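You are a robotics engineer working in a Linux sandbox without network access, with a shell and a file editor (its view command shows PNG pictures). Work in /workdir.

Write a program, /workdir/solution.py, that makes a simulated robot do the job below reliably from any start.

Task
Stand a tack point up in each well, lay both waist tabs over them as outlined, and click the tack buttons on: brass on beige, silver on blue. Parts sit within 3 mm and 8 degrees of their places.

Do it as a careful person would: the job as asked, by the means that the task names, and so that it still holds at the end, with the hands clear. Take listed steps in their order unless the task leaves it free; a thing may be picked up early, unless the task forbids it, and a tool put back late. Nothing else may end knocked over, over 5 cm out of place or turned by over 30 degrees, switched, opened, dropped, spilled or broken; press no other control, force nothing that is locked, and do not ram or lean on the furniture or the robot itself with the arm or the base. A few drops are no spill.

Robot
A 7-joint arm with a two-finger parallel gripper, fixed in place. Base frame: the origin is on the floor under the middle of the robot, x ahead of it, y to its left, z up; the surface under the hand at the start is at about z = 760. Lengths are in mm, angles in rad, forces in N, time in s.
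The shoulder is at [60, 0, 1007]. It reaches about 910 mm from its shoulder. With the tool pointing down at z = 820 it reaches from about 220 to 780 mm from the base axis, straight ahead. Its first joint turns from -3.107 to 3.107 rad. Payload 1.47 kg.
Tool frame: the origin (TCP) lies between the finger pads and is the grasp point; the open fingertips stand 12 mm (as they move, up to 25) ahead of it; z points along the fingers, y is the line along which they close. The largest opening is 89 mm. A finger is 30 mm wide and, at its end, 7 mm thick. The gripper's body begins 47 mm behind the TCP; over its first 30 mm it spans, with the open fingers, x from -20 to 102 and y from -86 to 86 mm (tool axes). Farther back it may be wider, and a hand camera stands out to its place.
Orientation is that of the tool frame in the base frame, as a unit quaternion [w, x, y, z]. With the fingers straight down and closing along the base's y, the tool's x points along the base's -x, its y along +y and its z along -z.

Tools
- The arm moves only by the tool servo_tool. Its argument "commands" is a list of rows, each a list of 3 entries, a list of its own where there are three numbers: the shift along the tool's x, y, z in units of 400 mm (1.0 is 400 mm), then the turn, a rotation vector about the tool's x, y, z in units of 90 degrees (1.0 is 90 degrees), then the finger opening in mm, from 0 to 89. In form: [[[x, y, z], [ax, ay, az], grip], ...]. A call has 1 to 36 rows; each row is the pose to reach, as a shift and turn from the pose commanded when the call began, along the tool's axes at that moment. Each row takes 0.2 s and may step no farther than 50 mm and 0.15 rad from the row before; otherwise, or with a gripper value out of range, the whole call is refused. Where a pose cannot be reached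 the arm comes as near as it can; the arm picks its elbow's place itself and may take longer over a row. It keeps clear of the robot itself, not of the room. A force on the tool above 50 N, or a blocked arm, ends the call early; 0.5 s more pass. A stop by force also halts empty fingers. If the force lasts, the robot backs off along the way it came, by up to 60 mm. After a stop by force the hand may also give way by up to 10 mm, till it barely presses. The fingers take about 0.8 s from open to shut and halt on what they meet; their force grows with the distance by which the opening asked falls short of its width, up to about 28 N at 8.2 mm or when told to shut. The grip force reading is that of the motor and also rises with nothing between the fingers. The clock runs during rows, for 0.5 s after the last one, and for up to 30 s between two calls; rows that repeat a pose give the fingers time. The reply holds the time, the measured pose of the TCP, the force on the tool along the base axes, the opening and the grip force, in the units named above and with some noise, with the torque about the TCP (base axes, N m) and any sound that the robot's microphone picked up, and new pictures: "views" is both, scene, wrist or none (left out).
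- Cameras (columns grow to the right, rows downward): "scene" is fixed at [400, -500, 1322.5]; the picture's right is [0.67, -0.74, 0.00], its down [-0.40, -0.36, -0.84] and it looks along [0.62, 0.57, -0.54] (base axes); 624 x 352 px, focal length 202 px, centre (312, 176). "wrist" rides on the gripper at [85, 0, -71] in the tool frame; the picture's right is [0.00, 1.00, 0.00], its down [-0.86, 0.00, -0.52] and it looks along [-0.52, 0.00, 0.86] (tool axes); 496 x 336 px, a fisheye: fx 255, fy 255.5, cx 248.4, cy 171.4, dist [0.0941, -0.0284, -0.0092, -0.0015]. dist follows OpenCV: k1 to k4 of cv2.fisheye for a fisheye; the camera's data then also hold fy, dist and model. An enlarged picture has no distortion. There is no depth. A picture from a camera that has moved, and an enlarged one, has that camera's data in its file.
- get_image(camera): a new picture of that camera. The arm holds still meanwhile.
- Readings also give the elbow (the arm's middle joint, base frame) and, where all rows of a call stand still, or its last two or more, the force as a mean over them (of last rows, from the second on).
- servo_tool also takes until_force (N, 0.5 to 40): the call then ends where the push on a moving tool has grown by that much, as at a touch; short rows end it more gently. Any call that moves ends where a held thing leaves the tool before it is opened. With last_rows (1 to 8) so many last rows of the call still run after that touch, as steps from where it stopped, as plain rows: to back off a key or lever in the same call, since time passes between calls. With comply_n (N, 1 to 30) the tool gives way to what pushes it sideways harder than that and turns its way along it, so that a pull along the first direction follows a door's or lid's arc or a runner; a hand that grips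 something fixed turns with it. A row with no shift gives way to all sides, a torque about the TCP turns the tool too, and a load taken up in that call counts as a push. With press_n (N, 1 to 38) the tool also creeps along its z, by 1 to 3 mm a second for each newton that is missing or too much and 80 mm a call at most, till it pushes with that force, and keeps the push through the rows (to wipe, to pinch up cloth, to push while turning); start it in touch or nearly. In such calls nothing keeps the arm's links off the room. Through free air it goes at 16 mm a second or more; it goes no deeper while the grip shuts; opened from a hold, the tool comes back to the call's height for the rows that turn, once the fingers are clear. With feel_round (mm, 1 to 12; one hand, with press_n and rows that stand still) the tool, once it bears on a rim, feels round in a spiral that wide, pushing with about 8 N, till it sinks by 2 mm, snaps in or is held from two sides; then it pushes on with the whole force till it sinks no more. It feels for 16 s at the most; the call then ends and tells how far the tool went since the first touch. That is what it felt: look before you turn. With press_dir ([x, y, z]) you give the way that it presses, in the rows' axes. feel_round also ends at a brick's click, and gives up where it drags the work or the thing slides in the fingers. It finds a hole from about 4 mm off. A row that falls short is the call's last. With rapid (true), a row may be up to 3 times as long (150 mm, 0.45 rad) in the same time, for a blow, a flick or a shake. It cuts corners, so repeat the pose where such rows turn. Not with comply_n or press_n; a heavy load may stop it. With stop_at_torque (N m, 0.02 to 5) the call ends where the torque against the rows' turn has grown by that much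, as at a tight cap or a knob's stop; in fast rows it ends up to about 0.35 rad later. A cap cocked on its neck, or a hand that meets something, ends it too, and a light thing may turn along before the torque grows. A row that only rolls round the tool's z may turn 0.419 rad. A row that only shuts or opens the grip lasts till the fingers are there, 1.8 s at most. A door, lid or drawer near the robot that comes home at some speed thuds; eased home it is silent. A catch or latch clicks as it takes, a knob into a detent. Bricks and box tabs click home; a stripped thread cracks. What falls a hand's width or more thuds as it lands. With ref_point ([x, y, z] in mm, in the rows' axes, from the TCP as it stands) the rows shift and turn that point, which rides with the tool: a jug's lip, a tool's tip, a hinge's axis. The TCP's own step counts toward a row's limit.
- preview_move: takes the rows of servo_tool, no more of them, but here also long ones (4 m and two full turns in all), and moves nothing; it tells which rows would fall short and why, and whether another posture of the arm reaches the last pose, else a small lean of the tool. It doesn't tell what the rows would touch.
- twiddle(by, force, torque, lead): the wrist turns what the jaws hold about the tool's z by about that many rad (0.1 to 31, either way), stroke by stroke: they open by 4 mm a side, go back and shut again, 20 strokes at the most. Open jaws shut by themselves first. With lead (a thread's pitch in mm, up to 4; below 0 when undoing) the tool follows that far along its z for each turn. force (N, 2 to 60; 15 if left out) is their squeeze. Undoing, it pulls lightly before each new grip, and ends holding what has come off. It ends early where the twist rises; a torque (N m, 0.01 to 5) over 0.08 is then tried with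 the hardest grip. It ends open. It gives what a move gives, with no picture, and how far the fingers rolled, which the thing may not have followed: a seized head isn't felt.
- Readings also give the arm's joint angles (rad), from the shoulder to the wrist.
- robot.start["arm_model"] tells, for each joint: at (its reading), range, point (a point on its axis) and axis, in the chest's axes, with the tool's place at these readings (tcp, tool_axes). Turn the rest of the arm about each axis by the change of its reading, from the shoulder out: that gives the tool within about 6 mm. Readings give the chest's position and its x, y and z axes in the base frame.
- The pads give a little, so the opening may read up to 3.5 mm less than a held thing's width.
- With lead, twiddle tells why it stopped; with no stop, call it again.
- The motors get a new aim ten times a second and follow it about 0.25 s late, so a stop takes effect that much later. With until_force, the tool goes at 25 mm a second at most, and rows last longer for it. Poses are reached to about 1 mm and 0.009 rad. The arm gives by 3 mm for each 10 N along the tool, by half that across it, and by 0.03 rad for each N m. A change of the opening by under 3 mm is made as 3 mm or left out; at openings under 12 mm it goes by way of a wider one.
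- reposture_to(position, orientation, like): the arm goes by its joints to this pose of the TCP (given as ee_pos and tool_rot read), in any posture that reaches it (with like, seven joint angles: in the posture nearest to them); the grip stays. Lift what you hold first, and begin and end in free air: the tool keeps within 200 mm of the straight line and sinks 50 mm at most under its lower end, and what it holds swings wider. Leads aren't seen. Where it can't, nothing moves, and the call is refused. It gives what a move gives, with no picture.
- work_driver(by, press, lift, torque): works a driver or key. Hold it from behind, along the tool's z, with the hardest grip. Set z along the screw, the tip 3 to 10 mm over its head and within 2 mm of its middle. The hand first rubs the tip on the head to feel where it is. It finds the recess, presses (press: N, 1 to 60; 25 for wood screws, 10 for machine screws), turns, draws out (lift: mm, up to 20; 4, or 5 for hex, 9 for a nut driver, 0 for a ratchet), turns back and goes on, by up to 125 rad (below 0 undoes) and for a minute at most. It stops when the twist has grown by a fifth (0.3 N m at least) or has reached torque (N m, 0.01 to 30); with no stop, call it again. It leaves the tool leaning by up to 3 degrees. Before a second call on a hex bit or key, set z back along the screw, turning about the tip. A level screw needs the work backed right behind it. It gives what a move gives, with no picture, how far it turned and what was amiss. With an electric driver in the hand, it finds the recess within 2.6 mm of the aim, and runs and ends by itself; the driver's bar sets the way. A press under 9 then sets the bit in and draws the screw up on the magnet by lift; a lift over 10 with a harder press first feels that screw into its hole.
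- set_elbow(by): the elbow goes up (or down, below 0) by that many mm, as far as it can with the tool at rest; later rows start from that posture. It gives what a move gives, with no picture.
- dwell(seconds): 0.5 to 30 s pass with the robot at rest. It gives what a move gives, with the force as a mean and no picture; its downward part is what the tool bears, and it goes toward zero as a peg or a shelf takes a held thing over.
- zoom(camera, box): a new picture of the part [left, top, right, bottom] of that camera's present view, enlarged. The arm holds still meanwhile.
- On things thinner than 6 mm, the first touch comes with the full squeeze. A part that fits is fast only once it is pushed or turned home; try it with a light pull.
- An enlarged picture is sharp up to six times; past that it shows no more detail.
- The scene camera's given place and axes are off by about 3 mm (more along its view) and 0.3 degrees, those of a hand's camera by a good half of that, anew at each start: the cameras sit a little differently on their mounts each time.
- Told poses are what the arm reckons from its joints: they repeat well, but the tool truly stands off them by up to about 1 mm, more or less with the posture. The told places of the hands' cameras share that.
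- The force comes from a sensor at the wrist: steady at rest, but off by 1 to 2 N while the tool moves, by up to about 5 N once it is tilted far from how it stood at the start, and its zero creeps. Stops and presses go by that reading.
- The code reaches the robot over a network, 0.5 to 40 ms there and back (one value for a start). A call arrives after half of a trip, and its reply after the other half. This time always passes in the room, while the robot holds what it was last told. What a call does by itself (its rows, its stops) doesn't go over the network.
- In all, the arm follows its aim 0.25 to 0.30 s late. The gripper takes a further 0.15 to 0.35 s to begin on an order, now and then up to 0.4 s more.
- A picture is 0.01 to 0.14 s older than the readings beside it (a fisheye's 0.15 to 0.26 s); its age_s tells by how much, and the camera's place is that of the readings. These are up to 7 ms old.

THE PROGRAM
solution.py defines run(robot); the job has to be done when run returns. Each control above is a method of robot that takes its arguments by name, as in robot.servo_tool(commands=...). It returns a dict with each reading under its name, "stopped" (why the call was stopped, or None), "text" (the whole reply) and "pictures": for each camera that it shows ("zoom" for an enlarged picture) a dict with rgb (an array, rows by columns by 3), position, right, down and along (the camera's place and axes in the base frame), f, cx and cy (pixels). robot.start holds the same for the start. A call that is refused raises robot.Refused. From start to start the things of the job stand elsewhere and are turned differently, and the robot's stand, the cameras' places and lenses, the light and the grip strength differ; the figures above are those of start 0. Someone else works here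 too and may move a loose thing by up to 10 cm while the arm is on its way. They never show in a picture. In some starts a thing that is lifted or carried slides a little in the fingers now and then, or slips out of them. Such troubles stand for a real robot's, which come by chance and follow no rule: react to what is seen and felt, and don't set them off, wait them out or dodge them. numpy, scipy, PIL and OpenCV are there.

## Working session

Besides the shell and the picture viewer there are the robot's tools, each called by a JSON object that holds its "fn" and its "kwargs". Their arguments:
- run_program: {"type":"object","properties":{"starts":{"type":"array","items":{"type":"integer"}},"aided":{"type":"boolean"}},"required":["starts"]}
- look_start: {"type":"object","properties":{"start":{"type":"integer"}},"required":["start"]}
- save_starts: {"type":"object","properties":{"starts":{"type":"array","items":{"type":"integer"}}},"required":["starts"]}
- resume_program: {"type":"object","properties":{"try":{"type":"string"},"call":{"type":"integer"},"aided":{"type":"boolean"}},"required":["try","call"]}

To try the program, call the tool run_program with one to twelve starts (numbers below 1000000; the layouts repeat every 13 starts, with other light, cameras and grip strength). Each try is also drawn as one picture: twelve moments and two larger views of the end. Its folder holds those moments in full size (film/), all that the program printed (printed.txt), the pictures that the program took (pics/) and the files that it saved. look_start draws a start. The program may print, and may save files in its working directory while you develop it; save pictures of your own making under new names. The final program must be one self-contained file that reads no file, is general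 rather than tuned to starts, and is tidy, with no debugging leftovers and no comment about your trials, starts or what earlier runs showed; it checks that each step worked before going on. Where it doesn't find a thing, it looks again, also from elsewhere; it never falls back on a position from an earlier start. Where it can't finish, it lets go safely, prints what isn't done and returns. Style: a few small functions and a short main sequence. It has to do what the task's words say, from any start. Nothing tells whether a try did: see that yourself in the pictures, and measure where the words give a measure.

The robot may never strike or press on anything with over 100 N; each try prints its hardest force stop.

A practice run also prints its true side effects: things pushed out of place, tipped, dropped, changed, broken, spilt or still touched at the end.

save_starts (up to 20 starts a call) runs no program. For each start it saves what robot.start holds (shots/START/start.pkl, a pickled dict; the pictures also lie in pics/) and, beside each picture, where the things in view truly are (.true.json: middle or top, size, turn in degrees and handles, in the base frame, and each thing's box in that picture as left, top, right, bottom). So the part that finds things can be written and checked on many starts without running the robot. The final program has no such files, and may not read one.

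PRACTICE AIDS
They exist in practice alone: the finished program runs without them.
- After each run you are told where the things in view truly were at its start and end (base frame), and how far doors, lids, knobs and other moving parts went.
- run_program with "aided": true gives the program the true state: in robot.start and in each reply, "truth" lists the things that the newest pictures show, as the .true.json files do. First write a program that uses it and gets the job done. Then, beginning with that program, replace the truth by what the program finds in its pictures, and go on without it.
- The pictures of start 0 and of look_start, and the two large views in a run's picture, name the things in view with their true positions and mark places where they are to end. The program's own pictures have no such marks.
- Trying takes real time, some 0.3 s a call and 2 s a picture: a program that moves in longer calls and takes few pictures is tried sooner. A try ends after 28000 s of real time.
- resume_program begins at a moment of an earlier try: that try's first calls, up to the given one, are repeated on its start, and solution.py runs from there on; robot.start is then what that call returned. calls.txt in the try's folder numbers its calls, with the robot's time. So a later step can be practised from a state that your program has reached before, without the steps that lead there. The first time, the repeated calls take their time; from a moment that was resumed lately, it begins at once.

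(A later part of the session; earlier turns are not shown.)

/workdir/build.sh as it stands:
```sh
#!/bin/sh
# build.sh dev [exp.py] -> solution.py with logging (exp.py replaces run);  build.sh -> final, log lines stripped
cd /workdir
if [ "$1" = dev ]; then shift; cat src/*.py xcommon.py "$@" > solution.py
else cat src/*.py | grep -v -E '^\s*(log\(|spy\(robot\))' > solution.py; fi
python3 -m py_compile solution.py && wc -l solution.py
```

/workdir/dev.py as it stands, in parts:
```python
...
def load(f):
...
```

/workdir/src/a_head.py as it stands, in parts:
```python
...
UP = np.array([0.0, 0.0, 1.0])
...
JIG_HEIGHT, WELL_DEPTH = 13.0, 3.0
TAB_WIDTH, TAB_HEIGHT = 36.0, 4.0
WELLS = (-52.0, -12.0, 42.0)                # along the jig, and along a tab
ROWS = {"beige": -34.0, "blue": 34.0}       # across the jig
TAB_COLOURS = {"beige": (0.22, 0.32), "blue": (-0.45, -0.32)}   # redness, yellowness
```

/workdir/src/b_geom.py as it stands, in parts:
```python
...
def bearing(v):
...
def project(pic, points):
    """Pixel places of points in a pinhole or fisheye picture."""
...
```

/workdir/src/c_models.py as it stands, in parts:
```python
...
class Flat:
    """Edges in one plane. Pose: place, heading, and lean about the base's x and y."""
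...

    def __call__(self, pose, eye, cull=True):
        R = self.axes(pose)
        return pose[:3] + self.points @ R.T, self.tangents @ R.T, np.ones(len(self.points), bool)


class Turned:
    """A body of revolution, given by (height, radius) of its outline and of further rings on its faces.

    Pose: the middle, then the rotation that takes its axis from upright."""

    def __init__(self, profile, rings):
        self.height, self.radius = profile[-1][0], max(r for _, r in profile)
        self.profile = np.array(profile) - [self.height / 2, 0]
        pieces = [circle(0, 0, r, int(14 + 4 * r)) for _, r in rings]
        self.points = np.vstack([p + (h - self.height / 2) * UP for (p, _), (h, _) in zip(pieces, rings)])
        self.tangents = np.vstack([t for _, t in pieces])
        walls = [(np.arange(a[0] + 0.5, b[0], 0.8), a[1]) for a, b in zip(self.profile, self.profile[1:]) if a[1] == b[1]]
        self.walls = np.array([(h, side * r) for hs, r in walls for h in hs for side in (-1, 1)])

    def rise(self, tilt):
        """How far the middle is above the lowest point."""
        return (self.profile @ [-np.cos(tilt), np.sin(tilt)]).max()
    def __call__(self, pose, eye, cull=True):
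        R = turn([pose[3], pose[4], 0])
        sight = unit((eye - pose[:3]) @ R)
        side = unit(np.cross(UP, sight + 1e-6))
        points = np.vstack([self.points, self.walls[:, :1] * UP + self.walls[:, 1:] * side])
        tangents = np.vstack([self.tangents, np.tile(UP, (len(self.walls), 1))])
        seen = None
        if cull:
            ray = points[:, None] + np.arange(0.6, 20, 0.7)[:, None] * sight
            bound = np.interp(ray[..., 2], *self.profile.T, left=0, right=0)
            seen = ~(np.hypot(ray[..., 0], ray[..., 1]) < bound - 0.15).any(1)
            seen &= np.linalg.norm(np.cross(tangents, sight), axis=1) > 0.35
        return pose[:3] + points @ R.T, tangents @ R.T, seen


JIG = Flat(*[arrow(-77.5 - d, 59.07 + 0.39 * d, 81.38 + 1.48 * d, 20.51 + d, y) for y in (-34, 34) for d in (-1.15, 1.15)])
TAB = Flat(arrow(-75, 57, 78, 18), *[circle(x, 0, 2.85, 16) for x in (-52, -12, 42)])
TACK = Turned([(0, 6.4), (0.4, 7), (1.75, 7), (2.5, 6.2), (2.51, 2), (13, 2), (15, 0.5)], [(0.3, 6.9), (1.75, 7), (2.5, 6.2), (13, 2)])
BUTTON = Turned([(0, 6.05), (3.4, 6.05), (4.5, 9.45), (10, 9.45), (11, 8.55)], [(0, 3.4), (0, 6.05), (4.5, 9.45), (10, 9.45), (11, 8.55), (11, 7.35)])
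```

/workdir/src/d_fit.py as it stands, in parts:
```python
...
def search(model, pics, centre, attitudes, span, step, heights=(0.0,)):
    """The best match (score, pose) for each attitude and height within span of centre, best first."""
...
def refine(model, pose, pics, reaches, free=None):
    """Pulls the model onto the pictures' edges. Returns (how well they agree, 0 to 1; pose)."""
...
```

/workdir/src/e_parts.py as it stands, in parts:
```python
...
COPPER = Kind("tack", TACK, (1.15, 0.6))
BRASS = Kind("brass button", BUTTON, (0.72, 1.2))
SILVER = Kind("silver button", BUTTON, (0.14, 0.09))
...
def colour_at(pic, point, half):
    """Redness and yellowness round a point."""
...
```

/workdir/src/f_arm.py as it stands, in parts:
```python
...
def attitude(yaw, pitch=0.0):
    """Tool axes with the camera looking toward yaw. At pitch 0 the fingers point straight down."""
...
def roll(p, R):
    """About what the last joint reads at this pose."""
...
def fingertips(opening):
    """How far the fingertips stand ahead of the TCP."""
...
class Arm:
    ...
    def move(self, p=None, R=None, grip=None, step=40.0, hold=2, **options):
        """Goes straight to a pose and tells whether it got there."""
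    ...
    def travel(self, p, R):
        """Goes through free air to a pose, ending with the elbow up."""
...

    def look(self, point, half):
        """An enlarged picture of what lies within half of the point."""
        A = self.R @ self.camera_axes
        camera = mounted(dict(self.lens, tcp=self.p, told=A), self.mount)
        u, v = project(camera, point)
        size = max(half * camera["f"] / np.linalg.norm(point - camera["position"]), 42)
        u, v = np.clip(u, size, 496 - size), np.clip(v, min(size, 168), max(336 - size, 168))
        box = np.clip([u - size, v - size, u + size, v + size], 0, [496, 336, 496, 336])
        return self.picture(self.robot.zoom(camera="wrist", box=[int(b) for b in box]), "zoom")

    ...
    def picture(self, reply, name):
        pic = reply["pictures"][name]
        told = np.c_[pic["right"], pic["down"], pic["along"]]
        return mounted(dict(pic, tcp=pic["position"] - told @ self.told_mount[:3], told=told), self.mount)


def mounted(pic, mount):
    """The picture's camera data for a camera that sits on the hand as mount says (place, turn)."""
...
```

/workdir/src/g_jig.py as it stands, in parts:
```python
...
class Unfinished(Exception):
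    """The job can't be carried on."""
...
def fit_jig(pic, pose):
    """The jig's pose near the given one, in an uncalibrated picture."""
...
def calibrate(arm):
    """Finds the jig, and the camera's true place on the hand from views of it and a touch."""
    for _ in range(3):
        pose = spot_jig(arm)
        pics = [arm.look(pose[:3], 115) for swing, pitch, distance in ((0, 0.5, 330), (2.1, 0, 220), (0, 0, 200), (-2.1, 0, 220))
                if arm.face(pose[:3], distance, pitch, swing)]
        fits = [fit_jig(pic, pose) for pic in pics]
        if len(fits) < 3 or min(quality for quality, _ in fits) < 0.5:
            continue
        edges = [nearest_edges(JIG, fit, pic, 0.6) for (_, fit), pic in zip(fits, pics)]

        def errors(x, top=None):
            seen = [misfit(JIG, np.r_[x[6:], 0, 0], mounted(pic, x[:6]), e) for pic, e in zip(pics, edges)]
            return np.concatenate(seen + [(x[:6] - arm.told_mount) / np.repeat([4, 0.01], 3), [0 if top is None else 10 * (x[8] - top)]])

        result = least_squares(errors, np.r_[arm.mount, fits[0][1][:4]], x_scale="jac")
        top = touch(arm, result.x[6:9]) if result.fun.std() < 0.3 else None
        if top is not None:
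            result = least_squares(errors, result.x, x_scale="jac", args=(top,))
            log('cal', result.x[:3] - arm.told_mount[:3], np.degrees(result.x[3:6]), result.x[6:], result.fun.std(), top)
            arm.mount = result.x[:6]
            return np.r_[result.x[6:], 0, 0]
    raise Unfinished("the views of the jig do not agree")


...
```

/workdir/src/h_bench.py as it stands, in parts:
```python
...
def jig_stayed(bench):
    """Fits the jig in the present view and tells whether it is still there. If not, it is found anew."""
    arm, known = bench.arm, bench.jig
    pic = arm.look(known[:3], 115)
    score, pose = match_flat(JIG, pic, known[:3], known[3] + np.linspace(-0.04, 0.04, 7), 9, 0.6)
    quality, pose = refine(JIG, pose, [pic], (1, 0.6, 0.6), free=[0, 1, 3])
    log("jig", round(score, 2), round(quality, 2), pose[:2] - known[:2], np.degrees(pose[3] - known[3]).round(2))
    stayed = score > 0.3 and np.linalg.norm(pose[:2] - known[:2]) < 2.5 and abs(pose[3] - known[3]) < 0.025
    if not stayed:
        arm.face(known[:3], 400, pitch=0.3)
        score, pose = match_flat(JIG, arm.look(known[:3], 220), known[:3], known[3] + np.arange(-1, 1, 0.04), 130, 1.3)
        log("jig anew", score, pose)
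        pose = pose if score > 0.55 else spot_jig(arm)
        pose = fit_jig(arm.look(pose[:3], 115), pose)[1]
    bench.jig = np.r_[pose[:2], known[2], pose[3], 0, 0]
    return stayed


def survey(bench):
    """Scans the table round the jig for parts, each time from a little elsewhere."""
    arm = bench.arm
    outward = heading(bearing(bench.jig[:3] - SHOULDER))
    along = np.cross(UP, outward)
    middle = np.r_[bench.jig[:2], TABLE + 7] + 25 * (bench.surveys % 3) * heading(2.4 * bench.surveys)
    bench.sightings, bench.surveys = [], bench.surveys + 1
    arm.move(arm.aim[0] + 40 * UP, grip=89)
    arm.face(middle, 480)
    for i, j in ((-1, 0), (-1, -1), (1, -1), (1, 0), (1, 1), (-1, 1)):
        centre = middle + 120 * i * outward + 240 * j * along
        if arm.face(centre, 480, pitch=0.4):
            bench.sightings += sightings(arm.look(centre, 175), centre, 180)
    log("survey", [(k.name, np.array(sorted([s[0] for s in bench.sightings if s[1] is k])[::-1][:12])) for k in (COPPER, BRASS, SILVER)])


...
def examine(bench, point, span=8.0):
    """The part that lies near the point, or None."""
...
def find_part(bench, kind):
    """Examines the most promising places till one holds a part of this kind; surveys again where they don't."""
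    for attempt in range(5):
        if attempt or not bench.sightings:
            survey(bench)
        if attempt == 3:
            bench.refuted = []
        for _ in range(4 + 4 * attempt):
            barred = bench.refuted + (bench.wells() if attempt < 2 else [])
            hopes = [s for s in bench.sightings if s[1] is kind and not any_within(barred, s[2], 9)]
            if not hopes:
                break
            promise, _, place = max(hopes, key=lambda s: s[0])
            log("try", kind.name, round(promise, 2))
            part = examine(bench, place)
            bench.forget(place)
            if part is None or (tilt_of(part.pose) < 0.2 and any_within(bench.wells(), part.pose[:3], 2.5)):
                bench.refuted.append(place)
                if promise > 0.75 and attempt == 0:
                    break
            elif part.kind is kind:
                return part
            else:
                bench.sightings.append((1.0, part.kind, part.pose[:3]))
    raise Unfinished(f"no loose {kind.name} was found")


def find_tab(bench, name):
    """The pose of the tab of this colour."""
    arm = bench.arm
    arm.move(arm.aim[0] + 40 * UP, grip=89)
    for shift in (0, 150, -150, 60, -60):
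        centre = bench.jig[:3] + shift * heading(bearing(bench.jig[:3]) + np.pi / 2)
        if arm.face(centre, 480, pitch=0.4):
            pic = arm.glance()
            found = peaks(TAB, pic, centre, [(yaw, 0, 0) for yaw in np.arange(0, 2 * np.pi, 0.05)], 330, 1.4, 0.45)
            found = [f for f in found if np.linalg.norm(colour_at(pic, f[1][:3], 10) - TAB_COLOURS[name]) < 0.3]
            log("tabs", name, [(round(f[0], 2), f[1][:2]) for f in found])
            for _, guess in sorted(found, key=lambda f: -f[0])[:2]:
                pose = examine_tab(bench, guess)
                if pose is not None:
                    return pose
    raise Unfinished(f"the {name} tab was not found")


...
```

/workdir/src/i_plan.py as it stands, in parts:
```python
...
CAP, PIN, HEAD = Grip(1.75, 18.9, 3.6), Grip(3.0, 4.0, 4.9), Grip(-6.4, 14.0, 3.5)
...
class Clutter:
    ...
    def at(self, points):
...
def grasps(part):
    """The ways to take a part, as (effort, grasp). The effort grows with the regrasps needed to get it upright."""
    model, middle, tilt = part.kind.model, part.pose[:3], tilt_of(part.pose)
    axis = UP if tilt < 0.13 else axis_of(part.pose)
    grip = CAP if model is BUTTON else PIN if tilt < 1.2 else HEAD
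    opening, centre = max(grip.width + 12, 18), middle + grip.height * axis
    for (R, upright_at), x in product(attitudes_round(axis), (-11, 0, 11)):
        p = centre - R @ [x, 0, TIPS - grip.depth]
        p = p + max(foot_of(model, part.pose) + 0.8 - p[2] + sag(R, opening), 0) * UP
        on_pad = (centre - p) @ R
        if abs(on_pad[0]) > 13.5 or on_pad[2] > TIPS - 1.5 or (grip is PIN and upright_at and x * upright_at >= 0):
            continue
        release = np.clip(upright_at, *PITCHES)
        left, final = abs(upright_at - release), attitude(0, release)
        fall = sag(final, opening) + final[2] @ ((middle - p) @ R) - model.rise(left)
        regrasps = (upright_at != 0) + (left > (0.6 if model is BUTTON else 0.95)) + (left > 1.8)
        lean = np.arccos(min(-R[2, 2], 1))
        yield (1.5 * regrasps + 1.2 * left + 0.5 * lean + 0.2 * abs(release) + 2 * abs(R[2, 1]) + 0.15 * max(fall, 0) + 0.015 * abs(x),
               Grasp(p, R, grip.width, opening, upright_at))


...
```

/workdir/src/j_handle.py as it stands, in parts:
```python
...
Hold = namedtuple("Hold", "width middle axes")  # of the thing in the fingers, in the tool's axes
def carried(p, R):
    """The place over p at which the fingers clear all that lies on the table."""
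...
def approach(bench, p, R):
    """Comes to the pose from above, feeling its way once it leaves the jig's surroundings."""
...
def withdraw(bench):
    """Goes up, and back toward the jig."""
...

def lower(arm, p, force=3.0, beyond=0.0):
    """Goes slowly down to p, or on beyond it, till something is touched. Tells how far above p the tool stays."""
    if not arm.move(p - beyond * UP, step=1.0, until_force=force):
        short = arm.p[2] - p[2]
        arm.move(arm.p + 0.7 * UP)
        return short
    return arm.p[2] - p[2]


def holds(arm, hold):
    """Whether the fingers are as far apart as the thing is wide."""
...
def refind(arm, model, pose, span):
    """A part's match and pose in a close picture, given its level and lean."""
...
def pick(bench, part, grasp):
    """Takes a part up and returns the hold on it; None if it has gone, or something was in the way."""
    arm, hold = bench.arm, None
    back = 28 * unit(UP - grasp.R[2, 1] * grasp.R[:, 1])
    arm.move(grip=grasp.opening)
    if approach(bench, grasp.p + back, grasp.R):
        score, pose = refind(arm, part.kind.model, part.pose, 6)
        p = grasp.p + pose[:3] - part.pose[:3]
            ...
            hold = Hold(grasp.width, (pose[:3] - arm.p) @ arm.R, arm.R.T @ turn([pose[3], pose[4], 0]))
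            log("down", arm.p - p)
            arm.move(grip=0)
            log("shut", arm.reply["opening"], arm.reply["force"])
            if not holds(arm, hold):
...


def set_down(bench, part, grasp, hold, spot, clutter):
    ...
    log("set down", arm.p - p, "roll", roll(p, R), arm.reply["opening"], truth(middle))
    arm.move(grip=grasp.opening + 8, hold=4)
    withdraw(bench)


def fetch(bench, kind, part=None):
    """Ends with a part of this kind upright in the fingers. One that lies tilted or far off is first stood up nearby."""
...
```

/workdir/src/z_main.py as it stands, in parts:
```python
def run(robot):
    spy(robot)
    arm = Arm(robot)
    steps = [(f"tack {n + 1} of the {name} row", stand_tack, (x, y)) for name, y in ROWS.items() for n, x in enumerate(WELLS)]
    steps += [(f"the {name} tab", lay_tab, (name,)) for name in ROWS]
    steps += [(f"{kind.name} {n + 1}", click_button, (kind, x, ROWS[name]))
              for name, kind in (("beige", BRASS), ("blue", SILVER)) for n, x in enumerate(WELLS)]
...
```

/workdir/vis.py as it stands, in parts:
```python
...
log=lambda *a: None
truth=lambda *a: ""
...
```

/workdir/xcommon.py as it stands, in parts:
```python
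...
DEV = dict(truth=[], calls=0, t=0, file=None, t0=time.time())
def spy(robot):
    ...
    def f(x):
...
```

View /workdir/v/a.png

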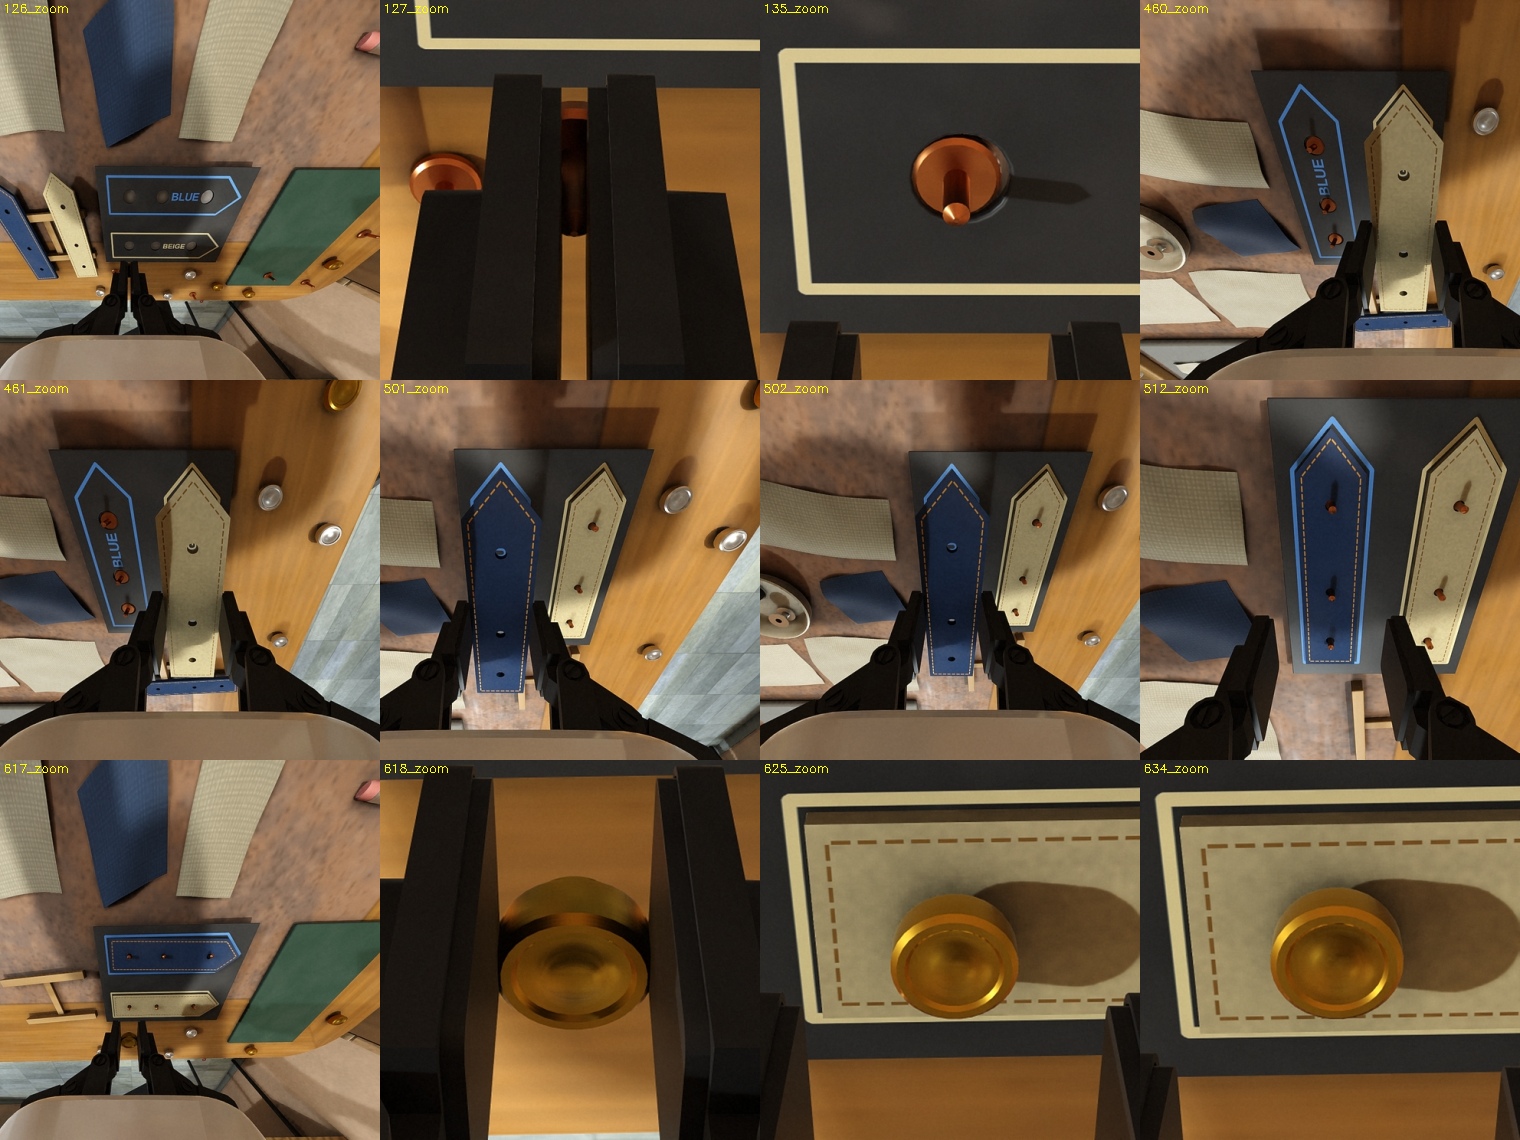

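```bash
cd /workdir; python3 - <<'E'
def sub(f,a,b):
    s=open(f).read(); assert s.count(a)==1,(f,a,s.count(a)); open(f,'w').write(s.replace(a,b))
sub('src/f_arm.py','''    def look(self, point, half):
        """An enlarged picture of what lies within half of the point."""
        A = self.R @ self.camera_axes
        camera = mounted(dict(self.lens, tcp=self.p, told=A), self.mount)
        u, v = project(camera, point)
        size = max(half * camera["f"] / np.linalg.norm(point - camera["position"]), 42)
''','''    def look(self, points, margin):
        """An enlarged picture of one or more points and a margin round them."""
        camera = mounted(dict(self.lens, tcp=self.p, told=self.R @ self.camera_axes), self.mount)
        points = np.atleast_2d(points)
        uv = project(camera, points)
        u, v = (uv.min(0) + uv.max(0)) / 2
        size = max(np.ptp(uv, axis=0).max() / 2 + margin * camera["f"] / np.linalg.norm(points.mean(0) - camera["position"]), 42)
''')
sub('src/c_models.py','''    def __call__(self, pose, eye, cull=True):
        R = self.axes(pose)''','''    def at(self, pose):
        return pose[:3] + self.points @ self.axes(pose).T

    def __call__(self, pose, eye, cull=True):
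        R = self.axes(pose)''')
sub('src/c_models.py','''        R = self.axes(pose)
        return pose[:3] + self.points @ R.T, self.tangents @ R.T, np.ones(len(self.points), bool)''','''        return self.at(pose), self.tangents @ self.axes(pose).T, np.ones(len(self.points), bool)''')
sub('src/c_models.py','''    Pose: the middle, then the rotation that takes its axis from upright."""

    def __init__(self, profile, rings):
        self.height, self.radius = profile[-1][0], max(r for _, r in profile)
''','''    Pose: the middle, then the rotation that takes its axis from upright.
    Only edges that stand more than front ahead of the axis, toward the camera, count as seen."""

    def __init__(self, profile, rings, front=-np.inf):
        self.height, self.radius, self.front = profile[-1][0], max(r for _, r in profile), front
''')
sub('src/c_models.py','''            seen &= np.linalg.norm(np.cross(tangents, sight), axis=1) > 0.35
''','''            seen &= (np.linalg.norm(np.cross(tangents, sight), axis=1) > 0.35) & (points @ np.cross(side, UP) > self.front)
''')
sub('src/c_models.py','''TACK = Turned([(0, 6.4), (0.4, 7), (1.75, 7), (2.5, 6.2), (2.51, 2), (13, 2), (15, 0.5)], [(0.3, 6.9), (1.75, 7), (2.5, 6.2), (13, 2)])
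''','''TACK_SHAPE = [(0, 6.4), (0.4, 7), (1.75, 7), (2.5, 6.2), (2.51, 2), (13, 2), (15, 0.5)], [(0.3, 6.9), (1.75, 7), (2.5, 6.2), (13, 2)]
TACK = Turned(*TACK_SHAPE)
HELD_TACK = Turned(*TACK_SHAPE, front=2.5)               # the rim that shows beside the fingers
POINT = Turned([(0, 2), (6, 2), (8, 0.5)], [(6, 2)])     # what stands out of a tab
''')
sub('src/g_jig.py','''pics = [arm.look(pose[:3], 115) for''','''pics = [arm.look(JIG.at(pose), 20) for''')
sub('src/h_bench.py','''    pic = arm.look(known[:3], 115)
''','''    pic = arm.look(JIG.at(known), 12)
''')
sub('src/h_bench.py','''< 2.5 and abs(pose[3] - known[3]) < 0.025''','''< 4 and abs(pose[3] - known[3]) < 0.04''')
sub('src/h_bench.py','''fit_jig(arm.look(pose[:3], 115), pose)[1]''','''fit_jig(arm.look(JIG.at(pose), 20), pose)[1]''')
sub('src/h_bench.py','''part.pose[:3], 2.5)):''','''part.pose[:3], 4)):''')
sub('src/h_bench.py','''    log("survey", [(k.name, np.array(sorted([s[0] for s in bench.sightings if s[1] is k])[::-1][:12])) for k in (COPPER, BRASS, SILVER)])
''','''    log("survey", len(bench.sightings))
''')
sub('src/h_bench.py','''[(round(f[0], 2), f[1][:2]) for f in found])''','''*[(f[0], f[1][:2], colour_at(pic, f[1][:3], 10)) for f in found])''')
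sub('src/h_bench.py','''            found = [f for f in found if np.linalg.norm(colour_at(pic, f[1][:3], 10) - TAB_COLOURS[name]) < 0.3]
''','''            found = [f for f in found if tab_shows(pic, name, f[1][:3])]
''')
sub('src/h_bench.py','''def find_tab(bench, name):''','''def tab_shows(pic, name, point):
    """Whether the picture has this tab's colour round the point."""
    return np.linalg.norm(colour_at(pic, point, 10) - TAB_COLOURS[name]) < 0.3


def find_tab(bench, name):''')
sub('src/i_plan.py','''        lean = np.arccos(min(-R[2, 2], 1))
        yield (1.5 * regrasps + 1.2 * left + 0.5 * lean + 0.2 * abs(release) + 2 * abs(R[2, 1]) + 0.15 * max(fall, 0) + 0.015 * abs(x),
''','''        lean = np.arccos(min(-R[2, 2], 1))
        off_pad = 0.4 * (x < 11) if grip is PIN else 0.015 * abs(x)
        yield (1.5 * regrasps + 1.2 * left + 0.5 * lean + 0.2 * abs(release) + 2 * abs(R[2, 1]) + 0.15 * max(fall, 0) + off_pad,
''')
sub('src/j_handle.py','''    if not arm.move(p - beyond * UP, step=1.0, until_force=force):
        short = arm.p[2] - p[2]
        arm.move(arm.p + 0.7 * UP)
        return short
    return arm.p[2] - p[2]
''','''    clear = arm.move(p - beyond * UP, step=1.0, until_force=force)
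    short = arm.p[2] - p[2]
    log("  lower", arm.p - p, arm.reply["force"], (arm.reply["stopped"] or "")[:60])
    if not clear:
        arm.move(arm.p + 0.7 * UP)
    return short


def lower_exactly(arm, p, clearance, force):
    """Lowers to p, making up at that clearance for what the arm lags sideways. Tells how far above p the tool stays."""
    if arm.move(p + (clearance + 8) * UP, until_force=6) and arm.move(p + clearance * UP, step=1.5, until_force=force):
        lag = (arm.aim[0] - arm.p) * [1, 1, 0]
        arm.move(arm.aim[0] + lag)
        log("  lag", lag, arm.p - p)
        return lower(arm, p + lag, force, 3)
    return arm.p[2] - p[2]
''')
sub('src/j_handle.py','''            log("down", arm.p - p)
''','')
E
cat > src/k_steps.py <<'E'

# ---------------------------------------------------------------- tacks

def over_jig(bench, x, y, yaws=(np.pi / 2, -np.pi / 2)):
    """Brings the hand over a place on the jig, and makes sure that the jig is still there."""
    for _ in range(4):
        point = bench.at(x, y)
        R = min((attitude(bench.jig[3] + yaw) for yaw in yaws), key=lambda R: abs(roll(point, R)))
        if bench.arm.travel(carried(point, R), R) and jig_stayed(bench):
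            return
    raise Unfinished("the hand could not be brought over the jig")


def upright_near(arm, model, point, radius, least=0.5):
    """The middle of an upright part within that radius of the point and on its level, or None."""
    score, pose = refind(arm, model, np.r_[point, 0, 0], radius + 2)
    log("upright", model.height, model.front, score, pose[:3] - point, truth(point), keep(model.height, model.front, point))
    return pose[:3] if score > least and np.linalg.norm(pose[:3] - point) < radius else None


def put(arm, model, hold, seat, clearance, force):
    """Lowers the held part till its middle is at the seat, and tells how far above that it stays."""
    seen = upright_near(arm, model, arm.p + arm.R @ hold.middle, 5) if model else None
    middle = hold.middle * [1, 0, 1] if seen is None else (seen - arm.p) @ arm.R
    log("in hand", hold.middle, middle)
    return lower_exactly(arm, seat - arm.aim[1] @ middle, clearance, force)


def tack_seat(bench, x, y):
    return bench.at(x, y, TACK.height / 2 - WELL_DEPTH)


def stand_tack(bench, x, y, disturbed=False):
    """Sees to it that a tack stands in this well."""
    arm = bench.arm
    for _ in range(7):
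        over_jig(bench, x, y)
        if upright_near(arm, TACK, tack_seat(bench, x, y), 1.8) is not None:
            return
        hold = fetch(bench, COPPER, examine(bench, tack_seat(bench, x, y), 22) if disturbed else None)
        over_jig(bench, x, y)
        if holds(arm, hold):
            short = put(arm, HELD_TACK if hold.middle[0] > 8 else None, hold, tack_seat(bench, x, y), WELL_DEPTH + 3, 3)
            log("tack put", short)
        let_go(bench, 20)
        disturbed = True
    raise Unfinished("a tack would not stand in its well")


# ---------------------------------------------------------------- tabs

def take_tab(bench, pose):
    """Takes the tab that lies at about this pose by its edges. Returns the hold on it, or None."""
    arm = bench.arm
    flip = min((0, np.pi), key=lambda f: max(abs(roll(at[:3], attitude(at[3] + f))) for at in (pose, bench.jig)))

    def grasp():
        axes = Flat.axes(pose)
        return pose[:3] + axes @ [-3.5, 0, fingertips(TAB_WIDTH) - TAB_HEIGHT - 1.5], axes @ attitude(flip)

    arm.move(grip=TAB_WIDTH + 14)
    p, R = grasp()
    if approach(bench, p + 45 * UP, R):
        pic = arm.look(TAB.at(pose), 10)
        score, pose = search(TAB, [pic], pose[:3], [pose[3:] + [yaw, 0, 0] for yaw in np.linspace(-0.04, 0.04, 5)], 7, 0.6)[0]
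        quality, pose = refine(TAB, pose, [pic], (1.5, 1, 0.6), free=[0, 1, 3])
        log("tab near", score, quality, pose[:3], np.degrees(pose[3:]), truth(pose[:3] - 2 * UP))
        p, R = grasp()
        if score > 0.5 and arm.move(p + 12 * UP, R, until_force=6) and lower(arm, p) < 3:
            hold = Hold(TAB_WIDTH, (pose[:3] - arm.p) @ arm.R, arm.R.T @ Flat.axes(pose))
            arm.move(grip=TAB_WIDTH - 8.5)
            if holds(arm, hold):
                withdraw(bench)
                return hold if holds(arm, hold) else None
    let_go(bench, TAB_WIDTH + 14)
    return None


def refit_tab(arm, hold):
    """The hold on the tab as the camera sees it now."""
    axes = arm.R @ hold.axes
    pose = np.r_[arm.p + arm.R @ hold.middle, bearing(axes[:, 0]), np.cross(UP, axes[:, 2])[:2]]
    pic = arm.look(TAB.at(pose), 8)
    log("tab guess", keep(pose))
    quality, pose = refine(TAB, pose, [pic], (4, 3, 2, 1.5, 1, 0.6))
    seen = Hold(TAB_WIDTH, (pose[:3] - arm.p) @ arm.R, arm.R.T @ Flat.axes(pose))
    log("tab in hand", quality, hold.middle, seen.middle, np.degrees(Rotation.from_matrix(seen.axes @ hold.axes.T).as_rotvec()), truth(pose[:3] - 2 * UP, arm.R))
    return seen if quality > 0.4 else hold


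def put_tab(bench, hold, pose):
    """Lowers the held tab to the pose and tells how far above that it stays."""
    R = Flat.axes(pose) @ hold.axes.T
    p = pose[:3] - R @ hold.middle
    return lower_exactly(bench.arm, p, 15, 4) if approach(bench, p + 35 * UP, R) else np.inf


def point_through(bench, name, x, radius):
    """Where the tack in this well stands out of the tab, at the tab's top, or None."""
    arm, up = bench.arm, POINT.height / 2 * UP
    middle = upright_near(arm, POINT, bench.at(x, ROWS[name], TAB_HEIGHT) + up, radius)
    log("colours", colour_at(arm.seen, bench.at(x, ROWS[name], TAB_HEIGHT), 10), middle is not None and colour_at(arm.seen, middle, 1.5))
    return middle - up if middle is not None and tab_shows(arm.seen, name, middle - up) else None


def lay_tab(bench, name):
    """Threads the tab onto the tacks of its row, till all three show through it."""
    arm, y, home = bench.arm, ROWS[name], None
    for _ in range(6):
        pose = find_tab(bench, name)
        home = pose if home is None else home
        hold = take_tab(bench, pose)
        if hold is None:
            continue
        over_jig(bench, 0, -y, [0 if hold.axes[0, 0] < 0 else np.pi])
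        tacks = [upright_near(arm, TACK, tack_seat(bench, x, y), 2.5) for x in WELLS]
        missing = [x for x, tack in zip(WELLS, tacks) if tack is None]
        if not holds(arm, hold):
            continue
        hold = refit_tab(arm, hold)
        if not missing:
            offset = np.mean([tack - tack_seat(bench, x, y) for x, tack in zip(WELLS, tacks)], axis=0)
            if put_tab(bench, hold, np.r_[bench.at(0, y, TAB_HEIGHT) + offset, bench.jig[3:]]) < 3:
                let_go(bench, TAB_WIDTH + 12)
                if all(point_through(bench, name, x, 3) is not None for x in WELLS):
                    return
                continue
            withdraw(bench)
        if holds(arm, hold):
            put_tab(bench, hold, home)
        let_go(bench, TAB_WIDTH + 12)
        for x in missing:
            stand_tack(bench, x, y, disturbed=True)
    raise Unfinished(f"the {name} tab would not go over its tacks")


# ---------------------------------------------------------------- buttons

def press_home(bench, seat):
    """Presses on a button's cap with the shut fingers, harder and harder, and tells whether it clicked."""
    arm, heard = bench.arm, bench.arm.clicks
    p = seat + (BUTTON.height / 2 + fingertips(0)) * UP
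    arm.move(grip=0)
    arm.move(p + 8 * UP, until_force=6)
    arm.move(p - 3 * UP, step=1.0, until_force=3)
    for force in (15, 22, 30, 38):
        if arm.clicks == heard:
            arm.move(hold=12, press_n=force)
            log("press", force, arm.reply["force"], arm.p - p, arm.clicks - heard, arm.reply["stopped"])
    arm.move(arm.p + 10 * UP, step=4)
    withdraw(bench)
    arm.move(grip=34)
    return arm.clicks > heard


def click_button(bench, kind, name, x):
    """Puts a button on the tack in this well and presses it till it clicks."""
    arm, part = bench.arm, None
    for _ in range(6):
        hold = fetch(bench, kind, part)
        over_jig(bench, x, ROWS[name])
        point = point_through(bench, name, x, 5)
        seat = (bench.at(x, ROWS[name], TAB_HEIGHT) if point is None else point) + BUTTON.height / 2 * UP
        heard = arm.clicks
        if holds(arm, hold):
            short = put(arm, BUTTON, hold, seat, 11, 6)
            log("button put", short, arm.clicks - heard)
        let_go(bench, 32)
        middle = upright_near(arm, BUTTON, seat + UP, 2.5)
        if middle is not None and (arm.clicks > heard or press_home(bench, middle - UP)):
            return
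        part = examine(bench, seat, 22)
    raise Unfinished(f"a {kind.name} would not click on")
E
python3 - <<'E'
def sub(f,a,b):
    s=open('/workdir/'+f).read(); assert s.count(a)==1,(f,a,s.count(a)); open('/workdir/'+f,'w').write(s.replace(a,b))
sub('src/j_handle.py','''def lower(arm''','''def let_go(bench, opening):
    bench.arm.move(grip=opening, hold=4)
    withdraw(bench)


def lower(arm''')
sub('src/j_handle.py','''    arm.move(grip=grasp.opening + 8, hold=4)
    withdraw(bench)
''','''    let_go(bench, grasp.opening + 8)
''')
sub('src/f_arm.py','''        return mounted(dict(pic, tcp=pic["position"] - told @ self.told_mount[:3], told=told), self.mount)
''','''        self.seen = mounted(dict(pic, tcp=pic["position"] - told @ self.told_mount[:3], told=told), self.mount)
        return self.seen
''')
sub('src/z_main.py','(kind, x, ROWS[name]))','(kind, name, x))')
sub('src/h_bench.py','''    stayed = score''','''    log("jigpic", keep(known))
    stayed = score''')
sub('src/z_main.py','''    arm = Arm(robot)
''','''    arm = Arm(robot)
    log("start", DEV.update(arm=arm))
''')
E
cat >> xcommon.py <<'E'
def keep(*data):
    import os
    DEV['kept'] = n = DEV.get('kept', 0) + 1
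    pic = dict(DEV['arm'].seen); pic['rgb'] = cv2.imencode('.jpg', pic['rgb'], [cv2.IMWRITE_JPEG_QUALITY, 95, cv2.IMWRITE_JPEG_SAMPLING_FACTOR, cv2.IMWRITE_JPEG_SAMPLING_FACTOR_444])[1]
    with open('kept.pkl', 'ab') as f: pickle.dump(dict(n=n, call=DEV['calls'], pic=pic, data=data, p=DEV['arm'].p, R=DEV['arm'].R, truth=DEV['truth']), f)
    return '#%d' % n
E
cat >> vis.py <<'E'
keep=lambda *a: ''
def kept(run):
    out={}
    with open(glob.glob(f'/workdir/runs/{run}*/kept.pkl')[0] if '_' not in run else f'/workdir/runs/{run}/kept.pkl','rb') as f:
        while True:
            try: k=pickle.load(f)
            except EOFError: return out
            k['pic']['rgb']=cv2.imdecode(k['pic']['rgb'],1); out[k['n']]=k
E
cat > t_pin.py <<'E'
from vis import *
def loadpic(n,run='012_start0',d=np.r_[0.25,1.51,-1.12,np.radians([-0.23,0.15,0.01])]):
    j=json.load(open(f'runs/{run}/pics/{n:03d}_zoom.json')); j={k:np.array(v) if isinstance(v,list) else v for k,v in j.items()}
    j['rgb']=cv2.imread(f'runs/{run}/pics/{n:03d}_zoom.png')[:,:,::-1].copy(); return j
print({k:v for k,v in loadpic(512).items() if k!='rgb'})
E
python3 t_pin.py; ./build.sh dev; python3 -c "
import cv2, numpy as np; print(cv2.imencode('.jpg', np.zeros((9,9,3),np.uint8), [cv2.IMWRITE_JPEG_QUALITY, 95, cv2.IMWRITE_JPEG_SAMPLING_FACTOR, cv2.IMWRITE_JPEG_SAMPLING_FACTOR_444])[0])"; grep -n "press\|zoom" runs/012_start0/calls.txt | sed -n '125,135p'
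```

```text
{'position': array([445.6, 498.5, 926.1]), 'right': array([-0.71, -0.7 , -0.  ]), 'down': array([-0.6 ,  0.61,  0.51]), 'along': array([-0.36,  0.37, -0.86]), 'f': 365.3, 'cx': 248.6, 'cy': 273.5, 'age_s': 0.168}
1112 solution.py
True
588:588 972.1 s zoom
594:594 984.4 s zoom
603:603 998.9 s zoom
604:604 999.0 s zoom
611:611 1011.1 s zoom
620:620 1026.8 s zoom
624:624 1032.1 s zoom
627:627 1036.2 s zoom
630:630 1040.0 s zoom
631:631 1042.9 s zoom
637:637 1058.2 s zoom
```

```bash
cd /workdir; sed -n '648,660p' runs/012_start0/calls.txt; cat > exp9.py <<'E'
def resumed(robot):
    spy(robot)
    r = robot.dwell(seconds=0.5); r['pictures'] = robot.get_image(camera='wrist')['pictures']
    robot.start = r; arm = Arm(robot); DEV.update(arm=arm); return arm
def run(robot):
    arm = resumed(robot)
    T = sorted([t for t in DEV['truth'] if 'brass' in t['name'] and t['centre'][2] > 780], key=lambda t: -t['centre'][2])
    print([(t['centre']) for t in T], [t['centre'] for t in DEV['truth'] if 'jig' in t['name']])
    R = arm.R
    for t, opts in zip(T, (dict(comply_n=2), dict(comply_n=4), {})):
        seat = np.r_[t['centre'][:2], 782.5] - [0.7, -0.3, 0]
        p = seat + (BUTTON.height / 2 + fingertips(0)) * UP
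        arm.move(p + 40 * UP, R, grip=0)
        arm.move(p + 8 * UP, until_force=6)
        arm.move(p - 3 * UP, step=1.0, until_force=3)
        print(opts, 'touch', arm.p - p)
        for force in (15, 22, 30, 38):
            arm.move(hold=12, press_n=force, **opts)
            print(force, arm.reply["force"], arm.reply['torque'], arm.p - p, np.degrees(Rotation.from_matrix(arm.R @ R.T).as_rotvec()), arm.clicks, arm.reply["stopped"])
        arm.move(arm.p + 10 * UP, step=4); arm.move(p + 40 * UP, R, grip=34); arm.look(seat, 60)
        print([(t['centre']) for t in DEV['truth'] if ('brass' in t['name'] or 'jig' in t['name'] or 'beige' in t['name']) and t['centre'][2] > 765])
E
./build.sh dev exp9.py
```

```text
648 1079.5 s servo_tool
649 1080.6 s servo_tool
650 1082.2 s servo_tool
651 1083.9 s servo_tool
652 1085.1 s servo_tool
653 1085.1 s zoom
654 1086.9 s servo_tool
655 1089.2 s servo_tool
656 1091.6 s servo_tool
657 1094.8 s servo_tool
658 1097.9 s servo_tool
659 1099.5 s servo_tool
660 1101.0 s servo_tool
1133 solution.py
```

{"fn": "resume_program", "kwargs": {"try": "012_start0", "call": 652, "aided": true}}

```text
start 0: the program ran to its end; ended at 1148 s after 32 calls; force stops 0; side effects: none; picture: runs/013_start0/film.png
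truly, at the start (base frame, mm): button jig middle [365.0, 531.0, 766.0], turned -45.0 degrees; beige waist tab middle [260.0, 611.0, 774.0], turned 50.0 degrees; copper tack middle [438.0, 318.0, 773.0], turned -125.0 degrees; copper tack middle [312.0, 360.0, 767.0], turned -88.0 degrees; copper tack middle [568.0, 301.0, 767.0], turned -33.0 degrees; blue waist tab middle [205.0, 658.0, 774.0], turned 50.0 degrees; copper tack middle [489.0, 235.0, 767.0], turned -47.0 degrees; copper tack middle [243.0, 519.0, 767.0], turned -32.0 degrees; copper tack middle [531.0, 550.0, 767.0], turned -83.0 degrees; brass tack button middle [360.0, 355.0, 765.0], turned -33.0 degrees; brass tack button middle [525.0, 266.0, 765.0], turned 95.0 degrees; brass tack button middle [397.0, 288.0, 765.0], turned 72.0 degrees; silver tack button middle [276.0, 403.0, 765.0], turned -72.0 degrees; silver tack button middle [185.0, 508.0, 765.0], turned 15.0 degrees; silver tack button middle [339.0, 422.0, 765.0], turned 0.0 degrees; green button board middle [485.0, 365.0, 763.0], turned -45.0 degrees
truly, at the end (base frame, mm): button jig middle [365.0, 531.0, 766.0], turned -45.0 degrees; beige waist tab middle [342.0, 506.0, 775.0], turned -45.0 degrees; copper tack middle [353.0, 593.0, 777.0], turned -93.0 degrees; copper tack middle [380.0, 564.0, 777.0], turned -118.0 degrees; blue waist tab middle [390.0, 554.0, 775.0], turned -46.0 degrees; copper tack middle [418.0, 525.0, 777.0], turned -31.0 degrees; brass tack button middle [304.0, 544.0, 783.0], turned -110.0 degrees; brass tack button middle [370.0, 477.0, 783.0], turned 20.0 degrees; brass tack button middle [332.0, 516.0, 783.0], turned 36.0 degrees; silver tack button middle [276.0, 403.0, 765.0], turned -72.0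 degrees; silver tack button middle [185.0, 508.0, 765.0], turned 15.0 degrees; silver tack button middle [339.0, 422.0, 765.0], turned 0.0 degrees; tab rest middle [230.0, 632.0, 766.0], turned -40.0 degrees; denim patch middle [421.0, 658.0, 763.0], its own corners [[368.0, 643.0, 761.0], [432.0, 615.0, 761.0], [471.0, 672.0, 761.0], [409.0, 701.0, 761.0]], 100% lying open; green button board middle [485.0, 365.0, 763.0], turned -45.0 degrees; twill facing strip middle [527.0, 636.0, 763.0], its own corners [[428.0, 594.0, 761.0], [466.0, 552.0, 761.0], [621.0, 681.0, 766.0], [583.0, 723.0, 761.0]], 100% lying open
[[371.0, 478.0, 784.0], [304.0, 545.0, 783.0], [332.0, 517.0, 783.0]] [[365.0, 531.0, 766.0]]
{'comply_n': 2} touch [0.4  1.1  1.24]
15 [-0.8, -1.9, 15.9] [-0.08, 0.15, 0.0] [0.4  1.8  0.24] [ 0.54 -0.4  -0.  ] 0 None
22 [-0.6, -0.7, 22.0] [-0.1, 0.12, -0.01] [ 0.    1.5  -0.46] [ 0.54 -0.4  -0.  ] 1 None
30 [-0.4, -0.6, 31.0] [-0.11, 0.15, -0.01] [-0.1   1.3  -0.56] [ 0.62 -0.61  0.  ] 1 None
38 [0.3, -0.8, 38.4] [-0.09, 0.09, 0.01] [ 0.    1.5  -0.66] [ 0.13 -0.32  0.  ] 1 None
[[365.0, 531.0, 766.0], [341.0, 505.0, 775.0], [304.0, 544.0, 783.0], [370.0, 477.0, 783.0], [332.0, 516.0, 783.0]]
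{'comply_n': 4} touch [0.2  0.5  0.14]
15 [-1.2, -3.8, 16.2] [-0.16, 0.12, 0.01] [ 0.6   1.7  -0.36] [ 0.19 -0.17 -0.26] 1 None
22 [-0.3, -2.6, 21.3] [-0.16, 0.13, 0.01] [ 0.7   1.7  -0.46] [ 0.64 -0.36 -0.26] 1 None
30 [-1.4, -2.5, 30.0] [-0.21, 0.19, 0.0] [ 0.7   1.7  -0.56] [ 1.05 -0.44 -0.26] 1 None
38 [-1.1, -2.9, 39.0] [-0.23, 0.19, 0.0] [ 0.8   1.8  -0.66] [ 0.79 -0.42 -0.26] 1 None
[[365.0, 531.0, 766.0], [341.0, 504.0, 775.0], [304.0, 544.0, 783.0], [370.0, 477.0, 783.0], [332.0, 516.0, 783.0]]
{} touch [0.2  0.6  0.14]
15 [-2.4, -4.1, 14.5] [-0.16, 0.12, 0.01] [ 0.7   1.5  -0.26] [-0.17 -0.19 -0.25] 1 None
22 [-3.2, -6.6, 22.0] [-0.24, 0.16, 0.0] [ 0.8   2.   -0.36] [-0.13 -0.3  -0.25] 1 None
30 [-4.2, -9.7, 29.7] [-0.36, 0.22, -0.01] [ 0.9   2.6  -0.56] [ 0.02 -0.36 -0.36] 1 None
38 [-6.2, -13.8, 38.0] [-0.49, 0.31, -0.02] [ 0.9   3.   -0.56] [-0.13 -0.3  -0.36] 1 None
[[365.0, 531.0, 766.0], [342.0, 506.0, 775.0], [304.0, 544.0, 783.0], [370.0, 477.0, 783.0], [332.0, 516.0, 783.0]]
```

```bash
cd /workdir; python3 - <<'E'
def sub(f,a,b):
    s=open('/workdir/'+f).read(); assert s.count(a)==1,(f,a,s.count(a)); open('/workdir/'+f,'w').write(s.replace(a,b))
sub('src/k_steps.py','''    for force in (15, 22, 30, 38):
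        if arm.clicks == heard:
            arm.move(hold=12, press_n=force)
''','''    log("touch", arm.p - p)
    for force in (15, 22, 30, 38, 38):
        if arm.clicks == heard:
            arm.move(hold=12, press_n=force, comply_n=3)
''')
sub('src/k_steps.py','''    arm.move(arm.p + 10 * UP, step=4)
    withdraw(bench)
    arm.move(grip=34)
    return arm.clicks > heard
''','''    home = arm.clicks > heard or arm.p[2] < p[2] - 0.2
    arm.move(arm.p + 10 * UP, step=4)
    withdraw(bench)
    return home
''')
sub('src/k_steps.py','''and tells whether it clicked."""''','''till it clicks. Tells whether it is home."""''')
sub('src/k_steps.py','''        if middle is not None and (arm.clicks > heard or press_home(bench, middle - UP)):
            return
''','''        if middle is not None:
            if arm.clicks > heard or press_home(bench, middle - UP):
                return
            break
''')
E
./build.sh dev
```

```text
1115 solution.py
```

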